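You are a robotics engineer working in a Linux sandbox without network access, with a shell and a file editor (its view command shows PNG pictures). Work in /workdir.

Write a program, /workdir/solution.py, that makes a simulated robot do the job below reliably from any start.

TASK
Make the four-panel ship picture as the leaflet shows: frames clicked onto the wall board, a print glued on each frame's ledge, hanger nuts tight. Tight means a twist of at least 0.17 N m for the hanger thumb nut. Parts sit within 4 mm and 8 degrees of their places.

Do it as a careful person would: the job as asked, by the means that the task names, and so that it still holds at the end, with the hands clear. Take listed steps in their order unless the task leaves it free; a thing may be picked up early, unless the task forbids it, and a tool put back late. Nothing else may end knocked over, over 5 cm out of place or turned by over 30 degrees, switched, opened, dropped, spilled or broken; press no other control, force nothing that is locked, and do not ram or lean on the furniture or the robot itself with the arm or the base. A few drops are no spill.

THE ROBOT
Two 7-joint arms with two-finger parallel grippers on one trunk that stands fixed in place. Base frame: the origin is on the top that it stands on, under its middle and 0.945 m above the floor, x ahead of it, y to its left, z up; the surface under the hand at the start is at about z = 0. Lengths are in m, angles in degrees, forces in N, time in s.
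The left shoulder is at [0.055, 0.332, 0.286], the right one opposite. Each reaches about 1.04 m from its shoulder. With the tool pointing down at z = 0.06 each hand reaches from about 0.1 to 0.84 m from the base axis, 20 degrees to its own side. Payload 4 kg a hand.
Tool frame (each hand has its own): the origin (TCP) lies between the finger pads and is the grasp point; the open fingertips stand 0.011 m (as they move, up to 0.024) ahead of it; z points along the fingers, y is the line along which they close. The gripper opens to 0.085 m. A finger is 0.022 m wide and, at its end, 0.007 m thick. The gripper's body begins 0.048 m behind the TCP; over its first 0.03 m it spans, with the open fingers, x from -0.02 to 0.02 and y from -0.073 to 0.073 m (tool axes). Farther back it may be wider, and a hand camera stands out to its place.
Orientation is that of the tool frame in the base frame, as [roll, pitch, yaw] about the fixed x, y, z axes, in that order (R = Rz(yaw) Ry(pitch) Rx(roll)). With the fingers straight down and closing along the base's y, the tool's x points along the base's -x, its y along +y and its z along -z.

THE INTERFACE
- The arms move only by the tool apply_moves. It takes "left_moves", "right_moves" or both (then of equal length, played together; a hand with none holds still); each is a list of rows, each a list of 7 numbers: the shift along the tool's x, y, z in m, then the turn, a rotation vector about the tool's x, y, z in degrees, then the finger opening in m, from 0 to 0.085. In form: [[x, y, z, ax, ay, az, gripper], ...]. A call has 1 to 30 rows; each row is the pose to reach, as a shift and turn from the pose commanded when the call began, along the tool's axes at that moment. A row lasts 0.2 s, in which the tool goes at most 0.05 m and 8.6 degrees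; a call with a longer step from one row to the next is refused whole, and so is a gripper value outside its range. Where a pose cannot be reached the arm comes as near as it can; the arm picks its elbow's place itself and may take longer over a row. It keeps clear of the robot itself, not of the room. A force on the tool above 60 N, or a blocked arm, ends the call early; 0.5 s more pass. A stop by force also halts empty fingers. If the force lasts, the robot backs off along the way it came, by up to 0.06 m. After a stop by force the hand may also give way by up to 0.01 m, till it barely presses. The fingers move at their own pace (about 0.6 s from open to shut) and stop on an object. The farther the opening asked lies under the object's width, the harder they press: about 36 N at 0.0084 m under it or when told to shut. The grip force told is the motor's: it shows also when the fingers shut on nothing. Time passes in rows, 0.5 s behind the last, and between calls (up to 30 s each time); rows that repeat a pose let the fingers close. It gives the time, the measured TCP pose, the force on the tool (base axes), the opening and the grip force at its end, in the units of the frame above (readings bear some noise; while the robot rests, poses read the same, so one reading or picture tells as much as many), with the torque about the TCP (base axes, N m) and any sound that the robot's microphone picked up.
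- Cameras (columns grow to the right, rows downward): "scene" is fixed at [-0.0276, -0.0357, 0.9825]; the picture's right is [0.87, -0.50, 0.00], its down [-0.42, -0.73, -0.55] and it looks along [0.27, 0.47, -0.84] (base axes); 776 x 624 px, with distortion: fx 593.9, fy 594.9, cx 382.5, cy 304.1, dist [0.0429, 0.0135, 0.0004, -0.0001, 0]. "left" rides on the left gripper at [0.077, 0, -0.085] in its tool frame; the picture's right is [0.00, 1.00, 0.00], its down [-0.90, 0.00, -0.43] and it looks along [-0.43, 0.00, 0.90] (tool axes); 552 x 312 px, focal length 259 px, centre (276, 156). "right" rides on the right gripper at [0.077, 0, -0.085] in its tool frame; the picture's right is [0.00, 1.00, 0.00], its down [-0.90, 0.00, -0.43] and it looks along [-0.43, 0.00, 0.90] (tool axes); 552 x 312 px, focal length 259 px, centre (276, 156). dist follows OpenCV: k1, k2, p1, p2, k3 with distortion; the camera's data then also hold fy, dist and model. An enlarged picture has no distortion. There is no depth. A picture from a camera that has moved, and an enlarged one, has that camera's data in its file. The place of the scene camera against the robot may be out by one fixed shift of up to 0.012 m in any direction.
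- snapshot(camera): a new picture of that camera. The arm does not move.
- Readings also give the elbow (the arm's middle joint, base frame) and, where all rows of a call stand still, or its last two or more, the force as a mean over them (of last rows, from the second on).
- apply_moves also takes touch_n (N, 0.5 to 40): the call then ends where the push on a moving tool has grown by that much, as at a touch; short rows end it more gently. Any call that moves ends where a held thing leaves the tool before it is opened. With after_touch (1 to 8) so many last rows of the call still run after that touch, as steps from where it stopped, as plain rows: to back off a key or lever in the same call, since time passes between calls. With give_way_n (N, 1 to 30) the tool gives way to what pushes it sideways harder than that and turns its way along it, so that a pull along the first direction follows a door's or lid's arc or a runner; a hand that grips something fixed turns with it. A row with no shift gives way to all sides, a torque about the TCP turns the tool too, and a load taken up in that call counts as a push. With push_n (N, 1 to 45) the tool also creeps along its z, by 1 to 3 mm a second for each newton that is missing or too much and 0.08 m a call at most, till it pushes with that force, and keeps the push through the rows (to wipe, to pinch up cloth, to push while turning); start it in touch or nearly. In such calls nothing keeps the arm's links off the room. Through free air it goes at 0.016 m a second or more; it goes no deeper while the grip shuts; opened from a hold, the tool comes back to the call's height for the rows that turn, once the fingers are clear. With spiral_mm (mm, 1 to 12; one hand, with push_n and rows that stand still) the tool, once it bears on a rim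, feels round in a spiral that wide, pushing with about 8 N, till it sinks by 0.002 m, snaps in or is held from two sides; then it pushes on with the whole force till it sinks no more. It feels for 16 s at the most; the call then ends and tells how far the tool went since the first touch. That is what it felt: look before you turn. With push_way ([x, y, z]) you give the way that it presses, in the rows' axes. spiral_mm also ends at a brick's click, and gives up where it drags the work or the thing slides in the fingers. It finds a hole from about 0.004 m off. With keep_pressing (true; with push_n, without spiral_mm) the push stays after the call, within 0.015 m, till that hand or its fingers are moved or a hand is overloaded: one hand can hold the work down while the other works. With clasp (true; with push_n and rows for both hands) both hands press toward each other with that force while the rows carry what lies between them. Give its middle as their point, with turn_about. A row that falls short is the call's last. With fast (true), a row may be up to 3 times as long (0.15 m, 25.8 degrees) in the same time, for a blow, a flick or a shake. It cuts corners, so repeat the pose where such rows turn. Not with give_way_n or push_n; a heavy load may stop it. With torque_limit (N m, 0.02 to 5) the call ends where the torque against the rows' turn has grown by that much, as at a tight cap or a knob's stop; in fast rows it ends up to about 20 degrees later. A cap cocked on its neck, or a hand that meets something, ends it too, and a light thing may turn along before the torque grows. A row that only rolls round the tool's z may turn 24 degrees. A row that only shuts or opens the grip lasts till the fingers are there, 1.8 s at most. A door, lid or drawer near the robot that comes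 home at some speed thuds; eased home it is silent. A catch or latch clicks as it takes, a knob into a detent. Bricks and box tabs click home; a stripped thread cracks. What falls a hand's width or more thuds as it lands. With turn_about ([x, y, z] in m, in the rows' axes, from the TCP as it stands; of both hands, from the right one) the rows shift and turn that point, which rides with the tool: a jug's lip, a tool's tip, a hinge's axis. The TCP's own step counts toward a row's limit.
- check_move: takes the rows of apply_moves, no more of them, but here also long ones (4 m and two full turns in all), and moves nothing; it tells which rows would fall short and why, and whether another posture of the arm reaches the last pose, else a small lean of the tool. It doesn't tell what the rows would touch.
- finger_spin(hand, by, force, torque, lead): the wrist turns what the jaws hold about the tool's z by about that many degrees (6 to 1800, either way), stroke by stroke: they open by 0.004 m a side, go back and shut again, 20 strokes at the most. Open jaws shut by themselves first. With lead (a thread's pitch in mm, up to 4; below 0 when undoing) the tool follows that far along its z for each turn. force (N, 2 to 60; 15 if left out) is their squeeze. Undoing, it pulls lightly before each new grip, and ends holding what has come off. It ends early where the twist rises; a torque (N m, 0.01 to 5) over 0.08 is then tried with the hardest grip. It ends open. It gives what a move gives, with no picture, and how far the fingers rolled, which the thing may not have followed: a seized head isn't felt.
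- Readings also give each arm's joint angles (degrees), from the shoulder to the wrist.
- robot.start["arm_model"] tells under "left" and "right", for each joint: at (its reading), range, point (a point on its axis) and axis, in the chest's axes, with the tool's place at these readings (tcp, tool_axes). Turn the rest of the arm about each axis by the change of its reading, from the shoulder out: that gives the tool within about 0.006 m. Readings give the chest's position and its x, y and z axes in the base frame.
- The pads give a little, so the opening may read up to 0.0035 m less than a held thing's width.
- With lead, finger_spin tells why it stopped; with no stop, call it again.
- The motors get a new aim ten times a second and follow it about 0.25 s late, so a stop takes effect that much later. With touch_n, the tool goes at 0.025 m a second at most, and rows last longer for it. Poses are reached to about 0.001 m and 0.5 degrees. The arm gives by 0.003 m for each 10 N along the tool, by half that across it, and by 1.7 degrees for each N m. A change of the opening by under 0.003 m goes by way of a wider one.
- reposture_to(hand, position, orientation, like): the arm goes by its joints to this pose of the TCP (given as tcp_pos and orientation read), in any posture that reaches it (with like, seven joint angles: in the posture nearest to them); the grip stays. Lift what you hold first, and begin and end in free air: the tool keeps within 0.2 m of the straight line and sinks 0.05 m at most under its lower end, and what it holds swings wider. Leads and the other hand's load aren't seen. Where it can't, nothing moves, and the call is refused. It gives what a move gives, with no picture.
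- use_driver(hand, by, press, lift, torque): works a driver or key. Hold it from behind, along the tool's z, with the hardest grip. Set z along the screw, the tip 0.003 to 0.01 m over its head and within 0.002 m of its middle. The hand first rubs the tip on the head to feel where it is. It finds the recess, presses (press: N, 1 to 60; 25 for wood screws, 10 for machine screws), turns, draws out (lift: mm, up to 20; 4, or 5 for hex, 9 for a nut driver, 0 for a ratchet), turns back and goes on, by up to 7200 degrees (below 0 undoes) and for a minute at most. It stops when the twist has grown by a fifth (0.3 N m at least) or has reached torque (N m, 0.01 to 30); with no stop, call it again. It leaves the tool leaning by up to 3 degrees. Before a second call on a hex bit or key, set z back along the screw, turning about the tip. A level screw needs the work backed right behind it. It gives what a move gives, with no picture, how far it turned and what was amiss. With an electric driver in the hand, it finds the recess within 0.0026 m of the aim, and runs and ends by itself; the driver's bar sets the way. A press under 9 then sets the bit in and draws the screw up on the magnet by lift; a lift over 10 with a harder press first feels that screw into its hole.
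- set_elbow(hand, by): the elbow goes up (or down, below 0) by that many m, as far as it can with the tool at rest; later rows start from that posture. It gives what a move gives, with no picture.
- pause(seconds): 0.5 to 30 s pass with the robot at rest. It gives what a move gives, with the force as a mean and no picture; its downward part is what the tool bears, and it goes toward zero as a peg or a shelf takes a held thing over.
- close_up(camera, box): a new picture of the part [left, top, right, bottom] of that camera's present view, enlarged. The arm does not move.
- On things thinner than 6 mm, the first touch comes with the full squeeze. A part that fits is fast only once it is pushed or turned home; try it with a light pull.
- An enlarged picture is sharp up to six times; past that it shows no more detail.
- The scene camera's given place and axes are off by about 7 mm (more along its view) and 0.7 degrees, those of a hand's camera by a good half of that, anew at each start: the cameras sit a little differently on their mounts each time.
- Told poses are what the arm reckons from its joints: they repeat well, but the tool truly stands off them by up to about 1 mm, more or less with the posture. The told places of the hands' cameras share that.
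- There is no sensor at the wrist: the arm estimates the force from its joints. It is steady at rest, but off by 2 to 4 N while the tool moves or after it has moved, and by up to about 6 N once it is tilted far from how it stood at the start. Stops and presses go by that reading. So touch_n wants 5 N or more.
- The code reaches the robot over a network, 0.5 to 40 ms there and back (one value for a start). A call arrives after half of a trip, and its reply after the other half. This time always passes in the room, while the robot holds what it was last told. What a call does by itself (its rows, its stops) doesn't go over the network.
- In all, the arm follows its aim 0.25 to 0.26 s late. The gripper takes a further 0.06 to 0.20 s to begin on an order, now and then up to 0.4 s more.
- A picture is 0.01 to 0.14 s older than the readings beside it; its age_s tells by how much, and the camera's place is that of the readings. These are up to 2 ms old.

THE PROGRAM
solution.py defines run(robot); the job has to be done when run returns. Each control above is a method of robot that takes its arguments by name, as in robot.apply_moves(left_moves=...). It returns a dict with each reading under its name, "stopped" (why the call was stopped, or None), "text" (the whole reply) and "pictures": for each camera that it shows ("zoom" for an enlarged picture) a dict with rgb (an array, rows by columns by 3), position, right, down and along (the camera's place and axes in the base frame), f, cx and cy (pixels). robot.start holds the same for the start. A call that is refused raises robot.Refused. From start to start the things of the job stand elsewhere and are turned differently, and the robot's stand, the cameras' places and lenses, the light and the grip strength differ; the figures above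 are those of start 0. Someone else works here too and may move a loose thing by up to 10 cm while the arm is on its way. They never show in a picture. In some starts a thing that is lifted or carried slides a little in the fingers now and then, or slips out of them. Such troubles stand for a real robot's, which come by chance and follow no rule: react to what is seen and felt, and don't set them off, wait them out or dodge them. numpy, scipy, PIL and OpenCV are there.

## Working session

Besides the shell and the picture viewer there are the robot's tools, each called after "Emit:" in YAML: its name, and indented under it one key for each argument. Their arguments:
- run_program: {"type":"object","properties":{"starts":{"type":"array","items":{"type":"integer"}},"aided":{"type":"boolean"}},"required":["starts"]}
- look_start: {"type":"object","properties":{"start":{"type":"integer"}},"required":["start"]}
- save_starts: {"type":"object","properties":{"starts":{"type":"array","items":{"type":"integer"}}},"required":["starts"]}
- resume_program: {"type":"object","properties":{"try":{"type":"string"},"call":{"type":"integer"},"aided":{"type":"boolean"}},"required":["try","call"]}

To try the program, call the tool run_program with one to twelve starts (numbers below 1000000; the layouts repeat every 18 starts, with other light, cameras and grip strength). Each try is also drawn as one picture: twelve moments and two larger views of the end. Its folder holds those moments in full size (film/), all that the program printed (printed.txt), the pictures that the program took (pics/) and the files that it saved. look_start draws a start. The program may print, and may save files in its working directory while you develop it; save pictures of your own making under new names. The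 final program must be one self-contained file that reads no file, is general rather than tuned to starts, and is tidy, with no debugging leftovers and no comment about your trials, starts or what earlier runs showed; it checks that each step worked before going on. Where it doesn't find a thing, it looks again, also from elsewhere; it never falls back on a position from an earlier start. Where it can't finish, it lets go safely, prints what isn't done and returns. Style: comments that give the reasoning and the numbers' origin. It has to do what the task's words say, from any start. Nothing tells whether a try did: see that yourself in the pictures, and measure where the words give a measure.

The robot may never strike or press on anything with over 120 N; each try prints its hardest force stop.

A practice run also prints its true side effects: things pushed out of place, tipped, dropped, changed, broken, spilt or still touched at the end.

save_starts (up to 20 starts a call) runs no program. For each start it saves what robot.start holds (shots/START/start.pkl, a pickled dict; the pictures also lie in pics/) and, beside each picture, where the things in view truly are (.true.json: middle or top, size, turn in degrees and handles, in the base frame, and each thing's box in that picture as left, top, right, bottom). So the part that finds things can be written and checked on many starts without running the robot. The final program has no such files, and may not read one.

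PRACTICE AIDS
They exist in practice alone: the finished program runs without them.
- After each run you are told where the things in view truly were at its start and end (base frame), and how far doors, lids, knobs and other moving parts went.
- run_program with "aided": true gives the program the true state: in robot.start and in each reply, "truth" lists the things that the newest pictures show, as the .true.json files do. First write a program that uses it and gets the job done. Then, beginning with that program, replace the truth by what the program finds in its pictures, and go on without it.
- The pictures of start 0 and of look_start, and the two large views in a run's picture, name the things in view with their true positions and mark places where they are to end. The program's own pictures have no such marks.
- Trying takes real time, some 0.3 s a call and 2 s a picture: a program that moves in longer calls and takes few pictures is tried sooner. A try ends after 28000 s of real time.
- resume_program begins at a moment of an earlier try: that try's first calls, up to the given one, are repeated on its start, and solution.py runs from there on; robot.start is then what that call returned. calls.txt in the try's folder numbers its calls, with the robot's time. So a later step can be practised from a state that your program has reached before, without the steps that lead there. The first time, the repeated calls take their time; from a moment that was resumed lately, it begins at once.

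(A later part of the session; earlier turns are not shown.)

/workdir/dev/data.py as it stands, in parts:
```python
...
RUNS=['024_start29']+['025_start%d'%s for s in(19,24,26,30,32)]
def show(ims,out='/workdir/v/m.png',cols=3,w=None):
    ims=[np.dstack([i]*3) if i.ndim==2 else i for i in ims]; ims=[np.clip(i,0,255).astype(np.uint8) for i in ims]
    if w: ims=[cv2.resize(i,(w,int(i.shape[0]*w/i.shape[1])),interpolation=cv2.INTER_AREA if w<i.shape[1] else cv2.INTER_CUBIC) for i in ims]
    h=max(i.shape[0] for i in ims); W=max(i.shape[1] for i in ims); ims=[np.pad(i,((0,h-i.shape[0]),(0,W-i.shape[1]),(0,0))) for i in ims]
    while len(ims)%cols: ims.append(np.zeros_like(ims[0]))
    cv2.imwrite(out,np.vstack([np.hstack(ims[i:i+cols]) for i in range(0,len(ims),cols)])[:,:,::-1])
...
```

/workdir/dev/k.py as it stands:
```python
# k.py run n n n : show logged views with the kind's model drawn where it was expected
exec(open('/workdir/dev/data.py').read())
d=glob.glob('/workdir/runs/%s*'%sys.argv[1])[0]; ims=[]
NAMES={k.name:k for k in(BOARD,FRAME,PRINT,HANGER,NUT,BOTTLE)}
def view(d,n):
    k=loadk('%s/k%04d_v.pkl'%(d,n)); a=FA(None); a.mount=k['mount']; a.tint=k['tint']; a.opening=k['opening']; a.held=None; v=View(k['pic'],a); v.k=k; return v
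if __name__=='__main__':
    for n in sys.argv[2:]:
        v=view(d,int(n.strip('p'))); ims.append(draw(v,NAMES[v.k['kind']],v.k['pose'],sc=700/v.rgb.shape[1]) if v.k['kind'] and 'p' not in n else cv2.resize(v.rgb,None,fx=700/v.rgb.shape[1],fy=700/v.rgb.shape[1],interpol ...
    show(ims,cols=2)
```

```bash
cd /workdir; cat src/50_scout.py; ls runs/046_start220 runs/046_start220/film; ls runs/046_start220/pics | wc -l; head -5 runs/046_start220/calls.txt | cut -c1-300
```

```text
# ---------------------------------------------------------------- finding things

SIGHT = shift(0.077, 0, -0.085) @ turn("y", -15.5)  # a line of sight that passes well over the fingertips
SUPPORTS = np.array([0, 0.01, 0.014, 0.018, 0.036])  # bench, hanger rest, board, print rest, frames on the board
SURE = 0.55  # share of its edges by which a thing counts as seen; wrong fits stay under a half
CLEAR = 0.7  # the same for the board, whose long edges also fit when it is shifted
# A thing that has fallen may lean on another, and a nut may stand on edge. A fit makes up for 8 degrees or so.
TILTS = {FRAME: (10, 22), PRINT: (10, 22), HANGER: (18, 36), NUT: (20, 40, 65, 90),
         PRINT_BACK: (10, 22), BOTTLE: (15, 30)}
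CAP = 0.031  # from the bottle's middle to that of its cap
PRINTS = ["rock print", "bow print", "stern print", "wave print"]  # the leaflet's row, studs on top


class Scout:
    """Keeps the room's picture of the bench true, by the hand cameras."""

    def __init__(self, room):
        self.room = room
        self.middle = 0.0  # of the job, along the bench
        self.sheet = []  # the leaflet, once it is seen: it hides things and shows pictures of others
        self.extent = []  # where the job's things were first seen
        self.lost = []  # things that were looked for in vain
        self.tints = {arm: [] for arm in room.arms}

    def look(self, point, distance, arms=None, bearings=None, lean=0, shun=()):
        """Takes a camera to see the point from about that far, but not from the places to shun.

        Gives its arm and bearing.
        """
        bearings = range(0, 360, 30) if bearings is None else bearings
        choices = list(itertools.product((distance, 0.7 * distance + 0.11), bearings, range(-30, 31, 15)))
        sights = np.array([shift(*point) @ turn("z", b) @ turn("y", t) @ shift(z=d) for d, b, t in choices])
        line = point + np.linspace(0.3, 1, 8)[:, None, None] * (sights[:, :3, 3] - point)
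        tall = [t for t in self.room.things if gap(t.pose, shift(*point)) < 0.02]
        hidden = (self.room.distance(line, tall) < 0.005).any(0) & (self.room.leaflet is not None)
        extra = [5 * (d != distance) + 0.4 * abs(t - lean) for d, _, t in choices] + 30 * hidden
        for place in shun:
            extra += 25 * (np.cos(np.radians(22)) * norm(sights[:, :3, 3] - point) * norm(place - point)
                           < (sights[:, :3, 3] - point) @ (place - point)) * (norm(place - point) < 1.5 * distance)
        options = []
        for arm in arms or [arm for arm in self.room.arms if arm.held is None]:
            cost, joints = arm.postures((sights @ DOWN @ inverse(SIGHT))[:, None], arm.opening, skip=[arm.other])
            cost += extra + arm.other.cost_of_parking
            options.append((cost.min(), arm, joints[cost.argmin()], choices[cost.argmin()][1]))
        cost, arm, joints, bearing = min(options, key=lambda option: option[0])
        if not np.isfinite(cost):
            raise Trouble("no camera gets a view of (%.2f, %.2f)" % (point[0], point[1]))
        arm.other.park()
        arm.travel(joints)
        return arm, bearing

    def overview(self, x, y, arms=None, bearings=(90, 270)):
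        """A wide view in a list, or none if the place is out of reach. Its long side runs across the bench."""
        try:
            arm, _ = self.look(np.array([x, y, 0]), 0.5, arms, bearings)
        except Trouble:
            return []
        view = arm.picture()
        self.tints[arm].append(view.bench_colour())
        arm.tint = np.median(self.tints[arm], 0)
        return [view]

    def sweep(self, x, offsets):
        return [view for offset in offsets for view in self.overview(x, self.middle + offset)]

    def find(self, kind, views, masks, count):
        """The things of a kind that the views show most clearly, none of them in or behind the masks."""
        seen, found = [], []
        for view in views:
            for contrast, pose in view.candidates(kind, masks + self.sheet)[:count + 2]:
                _, pose, share, _ = view.locate(Thing(kind, pose), pose, 0.004, SLIDING)
                if contrast * share > 0.3:
                    seen.append((contrast * share, view, pose))
        for _, view, pose in sorted(seen, key=lambda s: -s[0]):
            same = [t for t in found if to_box(pose[:3, 3], t.pose, 1.6 * t.size) <= 0]
            if not same:
                found.append(Thing(kind, pose))
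                found[-1].identify(view)
            elif gap(same[0].pose, pose) < 0.01:
                same[0].identify(view)
        return found[:count]

    def find_leaflet(self, views, board):
        """The leaflet stands behind the board. Its foot gives the distance, its sides the rest."""
        strips = [(contrast, pose) for view in views for contrast, pose in view.candidates(LEAFLET_FOOT, [board])
                  if 0.05 < pose[0, 3] - board.pose[0, 3] < 0.3 and abs(pose[1, 3] - board.pose[1, 3]) < 0.15
                  and abs(wrap(yaw_of(pose), 180)) < 15]
        if not strips:
            return
        pose = max(strips, key=lambda strip: strip[0])[1]
        foot = flat(*pose[:3, 3] * [1, 1, 0], wrap(yaw_of(pose), 180))
        foot = foot @ shift(-0.015, carry(inverse(foot), board.pose[:3, 3])[1])
        # Few views show both sides, so all are added up: in 3 mm steps along the sheet, how much of an edge runs up it.
        along, up = np.meshgrid(np.arange(-110, 111) * 0.003, np.linspace(-0.14, 0.14, 29))
        points = carry(foot @ LEAN, np.dstack([up, along, 0 * up]))
        shown = np.array([view.shows(points) for view in views])
        bright = np.log([view.colours(points)[2] for view in views])
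        # The sheet is whiter than what shows beside it.
        rise = (np.tanh(np.gradient(bright, axis=2) / 0.05) * shown).sum((0, 1)) / (shown.sum((0, 1)) + 10)
        rise = ndimage.gaussian_filter1d(rise, 1)
        foot = foot @ shift(0, along[0, 70 + (rise[:-140] - rise[140:]).argmax()])
        self.room.leaflet, self.sheet = foot, [Thing(LEAFLET, foot @ LEAN)]

    def take_stock(self, views):
        """Lists all things anew, the large ones first: the smaller are not looked for in these."""
        things = self.find(BOARD, views, [], 1)
        if not things:
            raise Trouble("the wall board is not to be seen")
        self.find_leaflet(views, things[0])
        for kind, count in ((PRINT, 4), (FRAME, 4), (BOTTLE, 1), (HANGER, 2), (NUT, 2)):
            things += self.find(kind, views, things, count)
        things += [Thing(PRINT_REST, t.pose @ shift(z=-0.0165)) for t in things if t.kind is PRINT]
        things += self.find(HANGER_REST, views, [t for t in things if t.kind is not HANGER], 1)
        self.room.things = things

    def calibrate(self, arm):
        """Finds how the camera truly sits, from views of the large things from near and far, all round."""
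        large = [t for t in self.room.things if t.kind in (BOARD, PRINT, FRAME)]
        target = min(large, key=lambda t: norm(t.pose[:3, 3] - arm.chain.foot) - 0.25 * (t.kind is BOARD))
        views, used = self.overview(*target.pose[:2, 3], [arm], None), []
        for distance, lean in ((0.3, -15), (0.2, 0), (0.26, 15), (0.2, -15)):
            fresh = [b for b in range(0, 360, 30) if all(abs(wrap(b - u)) > 50 for u in used)]
            try:
                used.append(self.look(target.pose[:3, 3], distance, [arm], fresh, lean)[1])
                views.append(arm.picture())
            except Trouble:
                continue
        self.fit_mount(arm, views, large)
        return views[:1]

    @staticmethod
    def fit_mount(arm, views, large):
        """Unknown are the mount, off by some 5 mm and half a degree, and the things, which lie level."""
        for reach in (0.016, 0.006, 0.003):
            groups = []
            for thing in large:
                enough = 150 if thing.kind is not PRINT else 70  # points: half of its edges
                shown = [v for v in views if len(v.edges(thing.kind, thing.pose, ())[0]) > enough]
                fits = [v.match(thing.kind, thing.pose, reach) for v in shown]
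                matches = [fit.matches[0] for fit in fits
                           if fit.share > 0.65 and gap(fit.pose, thing.pose) < 1.5 * reach]
                if len(matches) > 2:
                    groups.append((thing, matches))
            if not groups:
                raise Trouble("the %s camera could not be calibrated" % arm.side)
            spread = np.array([[0.005] * 3 + [0.28] * 3] + [[0.01, 0.01, 0.0007, 0.1, 0.1, 5]] * len(groups))

            def errors(steps):
                mount, *moves = (nudge(step) for step in steps.reshape(-1, 6) * spread)
                return np.concatenate([steps] + [match.errors(thing.pose @ move, mount)
                                                 for (thing, matches), move in zip(groups, moves) for match in matches])

            steps = least_squares(errors, np.zeros(spread.size), loss="soft_l1", ftol=1e-4).x.reshape(-1, 6) * spread
            arm.mount = nudge(steps[0])
            for (thing, _), step in zip(groups, steps[1:]):
                thing.pose = thing.pose @ nudge(step * (SLIDING > 0))

    def survey(self, scene):
        """Looks the bench over. The scene camera is aimed at the job, which tells where to begin."""
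        self.middle = (scene["position"] - scene["along"] * scene["position"][2] / scene["along"][2])[1]
        views = []
        for offset in (0, -0.3, 0.3):
            views += self.overview(0.27, self.middle + offset)
            boards = self.find(BOARD, views, [], 1)
            if boards:
                self.middle = boards[0].pose[1, 3]
                break
        # The arms go no lower till the bottle is known: it alone stands high enough to be knocked.
        for x, offsets in ((0.27, (0.22, 0.44, -0.22, -0.44)), (0.38, (-0.33, 0, 0.33)), (0.16, (0.33, 0, -0.33))):
            views += self.sweep(x, offsets)
            self.take_stock(views)
            if any(thing.kind is BOTTLE for thing in self.room.things):
                break
        for arm in sorted(self.room.arms, key=lambda arm: -np.abs(arm.joints - arm.home).max()):
            views += self.calibrate(arm)
        self.take_stock(views)
        self.extent = [thing.pose for thing in self.room.things]

    @staticmethod
    def settle(thing, matches, pose):
        """A thing that seems nearly level and at the height of a support lies on it; sight is less exact.

        It is good to 3 mm in height, but glare can double that: the support that the thing had is preferred.
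        """
        off = np.abs(SUPPORTS - max(pose[2, 3] - thing.size[2] / 2, 0))
        off -= 0.003 * (np.abs(SUPPORTS - thing.foot) < 0.001)
        if off.min() < 0.003 and tilt_of(pose) < (3.5 if thing.kind.radius > 0.05 else 6 if len(matches) > 1 else 9):
            height = SUPPORTS[off.argmin()] + thing.size[2] / 2
            return adjust(matches, flat(*pose[:2, 3], height, yaw_of(pose)), SLIDING)
        return pose

    def close_view(self, thing, shun):
        arm, _ = self.look(thing.pose[:3, 3], max(0.2, 1.9 * thing.kind.radius), shun=shun)
        return arm.picture(thing.kind, thing.pose)

    def fit(self, thing, view, pose, reach, freedom):
        """A Fit in one view; it is worth the less if other things hide more than half of the edges there."""
        fit = view.locate(thing, pose, reach, freedom, self.room.over(thing, pose))
        shown = sum(len(match.points) for match in fit.matches)
        part = min(2 * shown / max(len(view.edges(thing.kind, fit.pose, ())[0]), 1), 1)
        return fit._replace(share=fit.share * part, merit=fit.merit * part)

    @staticmethod
    def stances(thing, view, tilts, supports):
        """Poses that the thing may have where the view shows it, tilted any way, its lowest corner on a support."""
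        middle, kind = thing.pose[:3, 3], thing.kind
        lies = shift(*-middle) @ (thing.pose if kind is BOTTLE else level(thing.pose))
        for tilt, support, half_turn in itertools.product(tilts, supports, (0, 180) if kind is HANGER else (0,)):
            for bearing in range(0, 360, 45) if tilt else (0,):
                pose = turn("z", bearing) @ turn("x", tilt) @ turn("z", half_turn - bearing) @ lies
                rise = support - carry(pose, kind.points)[:, 2].min() - middle[2]
                yield shift(*middle + (view.eye - middle) * rise / (view.eye - middle)[2]) @ pose

    def cross_check(self, thing, views, pose):
        """The Fit in two views at once, where a wrong height or tilt cannot hold."""
        for reach, freedom in ((0.008, LOOSE), (0.002, LOOSE), (0.001, RESTING / 5)):
            fits = [self.fit(thing, view, pose, reach, freedom) for view in views]
            matches = [match for fit in fits for match in fit.matches]
            pose = adjust(matches, pose, LOOSE)
        return Fit(matches, pose, min(fit.share for fit in fits), sum(fit.merit for fit in fits))

    def inspect(self, thing):
        """Whether a close look finds the thing near its last place, however it lies; takes its pose if so.

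        Unless it clearly lies level at the height that it had, it takes a second look from aside.
        """
        try:
            view = self.close_view(thing, thing.eyes[-2:] if thing.doubtful else ())
            thing.eyes.append(view.eye)
            others = [] if thing.traceable else SUPPORTS[np.abs(SUPPORTS - thing.foot) > 0.003]
            level_on = [thing.foot, *others]
            fits = [self.fit(thing, view, pose, 0.01, RESTING) for pose in self.stances(thing, view, [0], level_on)]
            fit = best_of(fits)
            if fit.share > 0.35 and not thing.traceable and (fit.share < CLEAR
                                                             or abs(fit.pose - thing.pose)[2, 3] > 0.002):
                if fit.share < 0.85 and thing.kind in TILTS:
                    leaning = self.stances(Thing(thing.kind, fit.pose), view, TILTS[thing.kind], (0.004, 0.022))
                    fits += [self.fit(thing, view, pose, 0.008, LOOSE) for pose in leaning]
                views = [view, self.close_view(Thing(thing.kind, fit.pose), [view.eye])]
                fits.sort(key=lambda fit: -fit.merit)
                fit = best_of(self.cross_check(thing, views, fit.pose) for fit in fits[:5] if fit.matches)
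        except Trouble:
            return False
        if fit.share < SURE or not -0.005 < fit.pose[2, 3] - thing.kind.rise(fit.pose) < 0.06:
            return False
        thing.pose, thing.doubtful = self.settle(thing, fit.matches, fit.pose), False
        thing.identify(view, 3)
        thing.learn(view)
        return True

    @staticmethod
    def bottle_at(view, pose):
        """Fit of the bottle whose cap shows where it would at that pose: it may stand, or lie any way round."""
        sight = carry(pose, [0, 0, CAP]) - view.eye
        cap = view.eye + sight * (0.035 - view.eye[2]) / sight[2]  # between lying on the bench and on the frames
        lying = shift(*cap) @ turn("z", range(0, 360, 10)) @ turn("y", 90) @ shift(z=-CAP)
        return best_of(view.locate(Thing(BOTTLE, each), each, 0.01) for each in [pose, *lying])

    def hints(self, view, thing, others):
        """(kind, pose) wherever the view may show the thing.

        It may have come to lie on other things, so only those that look like it are left out.
        """
        kind = PRINT if thing.kind is PRINT_BACK else thing.kind
        colour = printed if kind is BOTTLE else kind.colour
        poses = [pose for _, pose in view.candidates(kind, [t for t in others if t.kind.colour is colour] + self.sheet)]
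        if kind is BOTTLE:
            poses = [fit.pose for fit in (self.bottle_at(view, pose) for pose in poses[:3]) if fit.share > 0.4]
        hints = [(kind, pose) for pose in poses[:3]]
        # A print's back is as brown as the board and the rests; it is told where a good part of it juts out.
        for _, pose in view.candidates(PRINT_BACK, self.sheet) if kind is PRINT else ():
            outline = carry(pose, PRINT.points)
            out = np.min([to_box(outline, t.pose, t.size * [1, 1, 10]) for t in others if t.kind.colour is wooden], 0)
            if gap(pose, thing.pose) < 0.25 and (out > 0.015).mean() > 0.25:
                hints.append((PRINT_BACK, pose))
        return hints

    def seek(self, thing):
        """Makes sure of a thing's place; one that is not there is looked for nearby, then all over.

        Tells whether it was found. If not, it keeps its last pose and counts as lost.
        """
        self.lost = [t for t in self.lost if t is not thing]
        others = [t for t in self.room.things if t is not thing]
        self.room.things, last, tried = others + [thing], (thing.kind, thing.pose), []
        if self.inspect(thing):
            return True
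        places = [(*thing.pose[:2, 3], bearings) for bearings in (None, (0, 180))]
        places += sorted(((x, self.middle + y, (90, 270)) for x in (0.36, 0.17) for y in np.linspace(-0.55, 0.55, 6)),
                         key=lambda place: gap(shift(*place[:2]), thing.pose))
        for x, y, bearings in places:
            for view in self.overview(x, y, None, bearings):
                for kind, pose in self.hints(view, thing, others):
                    if sum(gap(pose, each) < 0.015 for each in tried) < 2:
                        tried.append(pose)
                        thing.kind, thing.pose = kind, pose
                        if self.inspect(thing):
                            return True
                        thing.kind, thing.pose = last
        self.room.things = others
        self.lost.append(thing)
        return False
runs/046_start220:
calls.txt
film
film.png
pics
printed.txt
solution.py

runs/046_start220/film:
00_0s.png
01_63s.png
02_159s.png
03_224s.png
04_319s.png
05_447s.png
06_685s.png
07_950s.png
08_1174s.png
09_1373s.png
10_1690s.png
11_1929s.png
276
1 3.4 s reposture_to
2 6.8 s reposture_to
3 11.4 s reposture_to
4 11.4 s snapshot
5 13.9 s reposture_to
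```

```bash
cd /workdir; ls runs/046_start220/pics | grep png | tr '\n' ' '; echo; ls runs/046_start223/pics | grep png | tr '\n' ' '; cat dev/kk.py; cat dev/mk.sh; cat dev/dbg.py dev/dbg2.py | head -150
```

```text
000_left.png 000_right.png 000_scene.png 005_left.png 008_left.png 010_left.png 013_left.png 015_left.png 019_left.png 022_left.png 024_left.png 029_left.png 031_left.png 040_right.png 042_right.png 045_right.png 051_right.png 053_right.png 056_zoom.png 063_zoom.png 068_zoom.png 070_zoom.png 077_left.png 084_zoom.png 087_left.png 091_zoom.png 093_zoom.png 099_left.png 1002_zoom.png 1004_zoom.png 1025_zoom.png 1027_zoom.png 1048_zoom.png 1050_zoom.png 106_zoom.png 1072_zoom.png 1074_zoom.png 1086_zoom.png 1088_zoom.png 109_left.png 1109_zoom.png 1111_zoom.png 1133_zoom.png 1135_zoom.png 114_zoom.png 1156_zoom.png 1158_zoom.png 116_zoom.png 122_left.png 131_zoom.png 135_zoom.png 140_zoom.png 142_zoom.png 149_left.png 157_zoom.png 160_zoom.png 162_zoom.png 165_zoom.png 167_zoom.png 175_zoom.png 196_left.png 218_zoom.png 220_left.png 241_zoom.png 262_zoom.png 264_zoom.png 271_zoom.png 277_zoom.png 279_zoom.png 287_zoom.png 293_zoom.png 303_zoom.png 306_zoom.png 338_zoom.png 341_zoom.png 346_zoom.png 348_zoom.png 356_zoom.png 362_zoom.png 383_zoom.png 391_zoom.png 410_left.png 431_zoom.png 433_left.png 453_zoom.png 471_zoom.png 477_zoom.png 480_zoom.png 485_zoom.png 487_zoom.png 493_zoom.png 499_zoom.png 519_zoom.png 522_zoom.png 527_zoom.png 529_zoom.png 537_zoom.png 543_zoom.png 556_zoom.png 558_zoom.png 583_zoom.png 585_zoom.png 610_zoom.png 612_zoom.png 637_zoom.png 639_zoom.png 664_zoom.png 666_zoom.png 687_zoom.png 689_zoom.png 711_zoom.png 713_zoom.png 734_zoom.png 736_zoom.png 748_zoom.png 750_zoom.png 772_zoom.png 774_zoom.png 795_zoom.png 797_zoom.png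 819_zoom.png 821_zoom.png 833_zoom.png 835_zoom.png 856_zoom.png 858_zoom.png 880_zoom.png 882_zoom.png 903_zoom.png 905_zoom.png 917_zoom.png 919_zoom.png 941_zoom.png 943_zoom.png 964_zoom.png 966_zoom.png 987_zoom.png 989_zoom.png 
000_left.png 000_right.png 000_scene.png 005_left.png 007_left.png 010_left.png 013_left.png 015_left.png 019_left.png 022_left.png 025_left.png 030_left.png 032_left.png 040_right.png 042_right.png 045_right.png 050_right.png 052_right.png 056_zoom.png 064_zoom.png 069_zoom.png 071_zoom.png 079_left.png 086_zoom.png 089_left.png 095_zoom.png 097_zoom.png 1004_zoom.png 1006_zoom.png 1027_zoom.png 1029_zoom.png 1051_zoom.png 1053_zoom.png 105_left.png 1074_zoom.png 1076_zoom.png 1089_zoom.png 1091_zoom.png 1112_zoom.png 1114_zoom.png 112_zoom.png 1135_zoom.png 1137_zoom.png 1159_zoom.png 1161_zoom.png 116_left.png 120_zoom.png 122_zoom.png 128_left.png 134_zoom.png 140_zoom.png 142_zoom.png 155_zoom.png 159_zoom.png 161_zoom.png 167_left.png 174_zoom.png 176_zoom.png 178_zoom.png 181_zoom.png 183_zoom.png 192_zoom.png 212_left.png 233_zoom.png 235_left.png 256_zoom.png 277_zoom.png 279_zoom.png 286_zoom.png 291_zoom.png 293_zoom.png 301_zoom.png 309_zoom.png 320_zoom.png 322_zoom.png 344_zoom.png 346_zoom.png 368_zoom.png 370_zoom.png 392_zoom.png 394_zoom.png 407_zoom.png 409_zoom.png 431_zoom.png 433_zoom.png 455_zoom.png 457_zoom.png 479_zoom.png 481_zoom.png 493_zoom.png 495_zoom.png 517_zoom.png 519_zoom.png 541_zoom.png 543_zoom.png 564_zoom.png 567_zoom.png 579_zoom.png 581_zoom.png 603_zoom.png 605_zoom.png 626_zoom.png 628_zoom.png 650_zoom.png 652_zoom.png 664_zoom.png 666_zoom.png 688_zoom.png 690_zoom.png 712_zoom.png 714_zoom.png 735_zoom.png 737_zoom.png 750_zoom.png 752_zoom.png 773_zoom.png 775_zoom.png 797_zoom.png 799_zoom.png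 820_zoom.png 822_zoom.png 834_zoom.png 837_zoom.png 858_zoom.png 860_zoom.png 882_zoom.png 884_zoom.png 905_zoom.png 907_zoom.png 919_zoom.png 921_zoom.png 943_zoom.png 945_zoom.png 966_zoom.png 968_zoom.png 990_zoom.png 992_zoom.png # kk.py name run:n run:n ... : views (gamma) with true pose drawn; suffix p = plain
import sys; A=sys.argv[1:]; sys.argv=['','035']
exec(open('/workdir/dev/k.py').read().split("if __name__")[0])
for a in A[1:]:
    r,n=a.split(':'); v=view(glob.glob('/workdir/runs/%s*'%r)[0],int(n.strip('pg'))); v.rgb=255*(v.rgb/255)**.6; sc=760/v.rgb.shape[1]
    if 'p' in n: ims.append(cv2.resize(v.rgb,None,fx=sc,fy=sc,interpolation=cv2.INTER_CUBIC)); continue
    c=[u for u in v.k['truth'] if A[0] in u['name']]; p=v.k['pose'] if v.k['pose'] is not None else v.tool
    u=min(c,key=lambda u:norm(u['centre']-p[:3,3])); kind=KIND[u['name']]; P=p if 'g' in n else tpose(u)
    if kind is BOARD: P[2,3]=.007
    ims.append(draw(v,kind,P,sc=sc))
show(ims,cols=2)
#!/bin/bash
# mk.sh [experiment.py] : program + debugging + experiment -> solution.py
cd /workdir; cat src/[0-9]*.py dev/dbg.py dev/dbg2.py "$@" > solution.py; python3 -c "import ast;ast.parse(open('solution.py').read())"

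# ================= development only
import builtins, time, pickle, json, os
_log=None
def log(*a):
    global _log
    if _log is None: _log=open('log.txt','w')
    builtins.print(*a,file=_log,flush=True)
np.set_printoptions(precision=4,suppress=True,linewidth=200)
class Spy:
    def __init__(s,robot): s.r=robot; s.start=robot.start; s.Refused=robot.Refused; s.n=0; s.last=robot.start; s.truth=robot.start.get('truth'); s.t0=time.time(); s.alltruth={}
    def __getattr__(s,name):
        f=getattr(s.r,name)
        def g(**kw):
            t=time.time()
            if s.n>globals().get('MAXCALLS',9999): raise Enough()
            try: r=f(**kw)
            except s.Refused as e: log('   REFUSED',name,str(e)[:200]); raise
            s.n+=1; s.last=r
            if r.get('truth'):
                s.truth=r['truth']
                for u in s.truth: s.alltruth[u['name'],tuple(np.round(u['centre'][:2],2))]=u
            if name in('snapshot','close_up'): log(f'  #{s.n} {name} {kw.get("camera")}'); return r
            h=kw.get('hand') or ('right' if 'right_moves' in kw else 'left')
            o={k:v for k,v in kw.items() if k not in('hand','position','orientation','like','left_moves','right_moves')}
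            rows=kw.get(h+'_moves'); what=f'{len(rows)}r{np.round(np.array(rows[-1])*[1e3,1e3,1e3,1,1,1,1e3],1).tolist()}' if rows else ''
            if 'like' in kw: what='dq=%.0f'%np.abs(np.array(kw['like'])-r[h+'_joint angles']).max()
            extra=[l[:260] for l in r['text'].split('\n') if l and not l.startswith(('left_','right_','chest','time_s','left joints allow','right joints allow'))]
            log(f"  #{s.n} {h[0]} t={r['time_s']:.0f} {name[:6]} {what} {o or ''} p={np.round(np.array(r[h+'_tcp_pos'])*1e3,1).tolist()} f={r[h+'_ft_force']} w={r[h+'_gripper_width']*1e3:.1f} gf={r[h+'_grip_force']} tz={r[h+'_ft_torque'][2]} q={np.round(r[h+'_joint angles']).astype(int).tolist()} {extra or ''}")
            return r
        return g
def truths(robot,name): return [t for t in robot.truth if name in t['name']]
def tr(robot,name): log('   TRUTH',[(t['name'],t['centre'],t.get('yaw'),t.get('tilt')) for t in truths(robot,name)])
def tpose(t): return flat(*t['centre'],t['yaw'])
def resumed(robot,s):
    if 'arm_model' not in robot.start:
        st=pickle.load(open(f'/workdir/shots/{s}/start.pkl','rb'))
        robot.start={**robot.pause(seconds=.5),'arm_model':st['arm_model'],'truth':robot.start.get('truth')}
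def keep(arm,pic,tag):
    arm.robot.k=getattr(arm.robot,'__dict__').get('k',0)+1
    d={k:v for k,v in pic.items() if k!='rgb'}; d['png']=cv2.imencode('.png',pic['rgb'])[1]
    pickle.dump(dict(pic=d,tool=arm.pose,opening=arm.opening,side=arm.side,truth=arm.robot.truth,tag=tag),open('k%03d_%s.pkl'%(arm.robot.k,tag),'wb'))

_picture=Arm.picture; _vn=[0]
def _pic(self,kind=None,pose=None):
    v=_picture(self,kind,pose)
    if not hasattr(v,'n'):
        r=self.robot.last; p=list(r['pictures'].values())[0]; v.n=self.robot.n
        d={k:x for k,x in p.items() if k!='rgb'}; d['png']=cv2.imencode('.png',p['rgb'])[1]
        pickle.dump(dict(pic=d,tool=self.pose,opening=self.opening,side=self.side,truth=r.get('truth'),tag='v',mount=self.mount,tint=self.tint,kind=kind and kind.name,pose=pose),open('k%04d_v.pkl'%v.n,'wb'))
    return v
Arm.picture=_pic

# ---- job debugging: logs, state for resuming
import traceback
RESUME=None
class Enough(BaseException): pass
MAXCALLS=1300; MAXPRINT=14; _np=[0]
def print(*a):
    log('PRINT',*a); _np[0]+=1
    if _np[0]>MAXPRINT: raise Enough()
    if sys.exc_info()[0] not in(None,Trouble): log(traceback.format_exc())
KINDS=dict(BOARD=BOARD,FRAME=FRAME,PRINT=PRINT,HANGER=HANGER,NUT=NUT,BOTTLE=BOTTLE,HANGER_REST=HANGER_REST,PRINT_REST=PRINT_REST,LEAFLET=LEAFLET,PRINT_BACK=PRINT_BACK,STUD=STUD,MOUNTED_FRAME=MOUNTED_FRAME)
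class Pk(pickle.Pickler):
    def persistent_id(s,o):
        if isinstance(o,Kind): return next((k for k,v in KINDS.items() if v is o),None) or ('framed',[float(l[0][:,0].mean()) for l in o.loops[9:]])
        if isinstance(o,Spy): return 'robot'
        if isinstance(o,type) and o.__name__ in('Job','Arm','Room','Scout','Thing','Chain','Grip') and o is globals()[o.__name__]: return o.__name__
class Un(pickle.Unpickler):
    def persistent_load(s,k): return framed(k[1]) if type(k) is tuple else s.robot if k=='robot' else KINDS.get(k) or globals()[k]
import sys,types
def _reg():
    m=sys.modules.setdefault(Job.__module__,types.ModuleType(Job.__module__))
    for k in('Job','Arm','Room','Scout','Thing','Chain','Grip'): setattr(m,k,globals()[k])
def nearest(robot,name,p):
    c=[u for u in robot.truth or [] if 'size' in u and name.split()[-1] in u['name'] and ('rest' in u['name'])==('rest' in name) and ('print' not in name or u['name']==name)]
    return min(c,key=lambda u:norm(np.array(u['centre'])-p[:3,3]),default=None)
_match=View.match
def _m(self,kind,pose,reach,*a,**k):
    r=_match(self,kind,pose,reach,*a,**k); f=sys._getframe(1).f_code.co_name
    if f=='locate': f=sys._getframe(2).f_code.co_name
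    if f not in('find','calibrate','fit_mount','<listcomp>','find_leaflet','fit') or f=='<listcomp>' and sys._getframe(2).f_code.co_name!='fit_mount':
        d=inverse(pose)@r[1]; s=f'    ~{f} {kind.name} n={len(r[0][0].points)} share={r[2]:.2f}/{r[3]:.2f} d={np.round(d[:3,3]*1e3,1).tolist()} r={np.round(rotvec_of(d),1).tolist()}'
        u=nearest(self.arm.robot,kind.name if kind is not PRINT else ' print',r[1]) if kind is not PRINT else min([u for u in self.arm.robot.truth or [] if u['name'].endswith(' print')],key=lambda u:norm(np.array(u['centre'])-r[1][:3,3]),default=None)
        if u: s+=f" | vs truth {np.round((r[1][:3,3]-u['centre'])*1e3,1).tolist()} yaw {wrap(yaw_of(r[1])-u['yaw'],kind.period):.1f} tilt {tilt_of(r[1]):.0f}/{u['tilt']}"
        log(s)
    return r
View.match=_m
_tu=Arm.true_up
def _t(self,pose):
    e=lambda: (np.round((self.pose-pose)[:3,3]*1e3,1).tolist(),np.round(rotvec_of(inverse(pose)@self.pose),1).tolist())
    a=e(); _tu(self,pose); log('    ~true_up',a,'->',e())
Arm.true_up=_t
_pick=Mover.pick
def _p(self,thing,plan):
    if plan.arm: log(f'    ~pick {thing.name} at {np.round(thing.pose[:3,3],3).tolist()} {plan.arm.side} cost {plan.cost:.0f} tilt {180-tilt_of(plan.pose):.0f} final {plan.grip.final}')
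    return _pick(self,thing,plan)
Mover.pick=_p
_feel=Job.feel
def _f(self,*a,**k):
    r=_feel(self,*a,**k); log('    ~feel high %.1f'%(r[1]*1e3)); return r
Job.feel=_f
def report(job):
    robot=job.arms[0].robot; robot.snapshot(camera='scene'); b=[u for u in robot.truth or [] if u['name']=='wall board']
    if not b: return
    B=inverse(flat(*b[0]['centre'][:2],0,b[0]['yaw']))
    log('    ~on board:',[(u['name'].split()[-2][:5],*np.round(carry(B,u['centre'])*1e3).astype(int).tolist(),round(wrap(u['yaw']-b[0]['yaw'])),u['tilt']) for u in robot.truth if 'tilt' in u and u is not b[0] and (np.abs(carry(B,u['centre'])[:2])<[.185,.11]).all()])
_ins=Scout.inspect
def _i(self,thing):
    p=thing.pose; r=_ins(self,thing); rb=self.room.arms[0].robot; s=f'    ~inspect {thing.name} from {np.round(p[:3,3]*1e3).astype(int).tolist()} {r}'
    u=nearest(rb,thing.name,thing.pose)
    if u: s+=f" | vs truth {np.round((thing.pose[:3,3]-u['centre'])*1e3,1).tolist()} yaw {wrap(yaw_of(thing.pose)-u['yaw'],thing.kind.period):.1f} tilt {tilt_of(thing.pose):.0f}/{u['tilt']}"
    log(s); return r
Scout.inspect=_i
_seek=Scout.seek; _miss=[0]
def _sk(self,thing):
    log('    ~seek',thing.name,np.round(thing.pose[:3,3],3).tolist()); r=_seek(self,thing)
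    if not r:
        log('PRINT (lost %s)'%thing.name); _miss[0]+=1
        if _miss[0]>2: raise Enough()
    return r
Scout.seek=_sk
def run(robot):
  try:
    _reg(); spy=Spy(robot)
    if RESUME:
        u=Un(open(RESUME,'rb')); u.robot=spy; job,i,spy.n,start=u.load(); spy.start=start
    else: job,i=Job(spy),0
    steps=job.steps()
    while i<len(steps):
        Pk(open('state%02d_call%d.pkl'%(i,spy.n),'wb')).dump((job,i,spy.n,spy.start))
        log('STEP',i,steps[i][0],'call',spy.n,'t',round(spy.last.get('time_s',0)))
        if 'SKIP' in globals() and i in SKIP: i+=1; continue
        if 'HOOK' in globals() and HOOK(job,i): return
        if 'SKIP' in globals() and i in SKIP: i+=1; continue
        if not job.attempt(*steps[i]): log('FAILED'); break
        if i==0:
            for t in job.room.things:
                if t.kind is not PRINT_REST and spy.alltruth: log('    ~'+cmp(spy,t))
            json.dump([u for u in spy.alltruth.values() if 'yaw' in u],open('truth.json','w'))
        i+=1
    job.attempt('return',job.return_bottle); job.attempt('clear',job.clear_hands); report(job); log('END',i,len(steps))
  except Enough: log('ENOUGH')
  except Exception: log(traceback.format_exc())
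def cmp(robot,t):
    c=[u for u in robot.alltruth.values() if 'size' in u and (t.name.split()[-1] in u['name'])and('rest' in u['name'])==('rest' in t.name) and (t.kind is not PRINT or u['name']==t.name)]
    if not c: return f'{t.name} ? {t.pose[:3,3]}'
    u=min(c,key=lambda u:norm(np.array(u['centre'][:2])-t.pose[:2,3]))
    return f"{t.name}: d={np.round((t.pose[:3,3]-u['centre'])*1e3,1).tolist()} yaw {wrap(yaw_of(t.pose)-u['yaw'],360 if t.kind is PRINT else t.kind.period):.1f} tilt {tilt_of(t.pose):.0f}/{u['tilt']}"
```

```bash
cd /workdir; cat > dev/mon.py <<'E'
import sys,cv2,numpy as np,glob
# mon.py run n n n : montage of the program's pictures
r=sys.argv[1]; ims=[]
for n in sys.argv[2:]:
    f=glob.glob('/workdir/runs/%s/pics/%03d_*.png'%(r,int(n)))[0]; im=cv2.imread(f); im=(255*(im/255)**.7).astype('uint8')
    s=760/im.shape[1]; im=cv2.resize(im,(760,430),interpolation=cv2.INTER_AREA if s<1 else cv2.INTER_CUBIC); cv2.putText(im,n,(5,20),0,.7,(0,0,255),2); ims.append(im)
if len(ims)%2: ims.append(0*ims[0])
cv2.imwrite('/workdir/v/m.png',np.vstack([np.hstack(ims[i:i+2]) for i in range(0,len(ims),2)]))
E
python3 dev/mon.py 046_start220 522 527 529 537 543 556 558 583; sed -n 520,590p runs/046_start220/calls.txt | tr '\n' ';'
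```

```text
520 1073.2 s apply_moves;521 1074.5 s apply_moves;522 1075.8 s apply_moves;523 1077.0 s apply_moves;524 1078.0 s reposture_to;525 1078.9 s apply_moves;526 1081.4 s apply_moves;527 1082.3 s apply_moves;528 1089.0 s reposture_to;529 1090.0 s apply_moves;530 1092.9 s apply_moves;531 1093.8 s apply_moves;532 1096.8 s reposture_to;533 1096.8 s close_up;534 1098.2 s reposture_to;535 1098.2 s close_up;536 1106.9 s reposture_to;537 1107.9 s apply_moves;538 1110.4 s apply_moves;539 1111.8 s apply_moves;540 1114.0 s apply_moves;541 1115.3 s apply_moves;542 1116.2 s apply_moves;543 1117.9 s apply_moves;544 1119.6 s apply_moves;545 1120.7 s apply_moves;546 1121.6 s apply_moves;547 1122.9 s apply_moves;548 1124.2 s apply_moves;549 1125.4 s apply_moves;550 1126.4 s reposture_to;551 1127.3 s apply_moves;552 1130.0 s apply_moves;553 1130.9 s apply_moves;554 1137.6 s reposture_to;555 1138.5 s apply_moves;556 1141.5 s apply_moves;557 1142.6 s apply_moves;558 1145.5 s reposture_to;559 1145.5 s close_up;560 1147.1 s reposture_to;561 1147.1 s close_up;562 1155.8 s reposture_to;563 1156.7 s apply_moves;564 1159.5 s apply_moves;565 1160.8 s apply_moves;566 1162.5 s apply_moves;567 1163.8 s apply_moves;568 1164.7 s apply_moves;569 1166.2 s apply_moves;570 1167.8 s apply_moves;571 1168.7 s apply_moves;572 1169.7 s apply_moves;573 1171.0 s apply_moves;574 1172.3 s apply_moves;575 1173.4 s apply_moves;576 1174.4 s reposture_to;577 1175.3 s apply_moves;578 1178.1 s apply_moves;579 1179.2 s apply_moves;580 1185.9 s reposture_to;581 1187.0 s apply_moves;582 1190.0 s apply_moves;583 1191.1 s apply_moves;584 1194.0 s reposture_to;585 1194.0 s close_up;586 1195.5 s reposture_to;587 1195.5 s close_up;588 1204.2 s reposture_to;589 1205.2 s apply_moves;590 1207.8 s apply_moves;
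```

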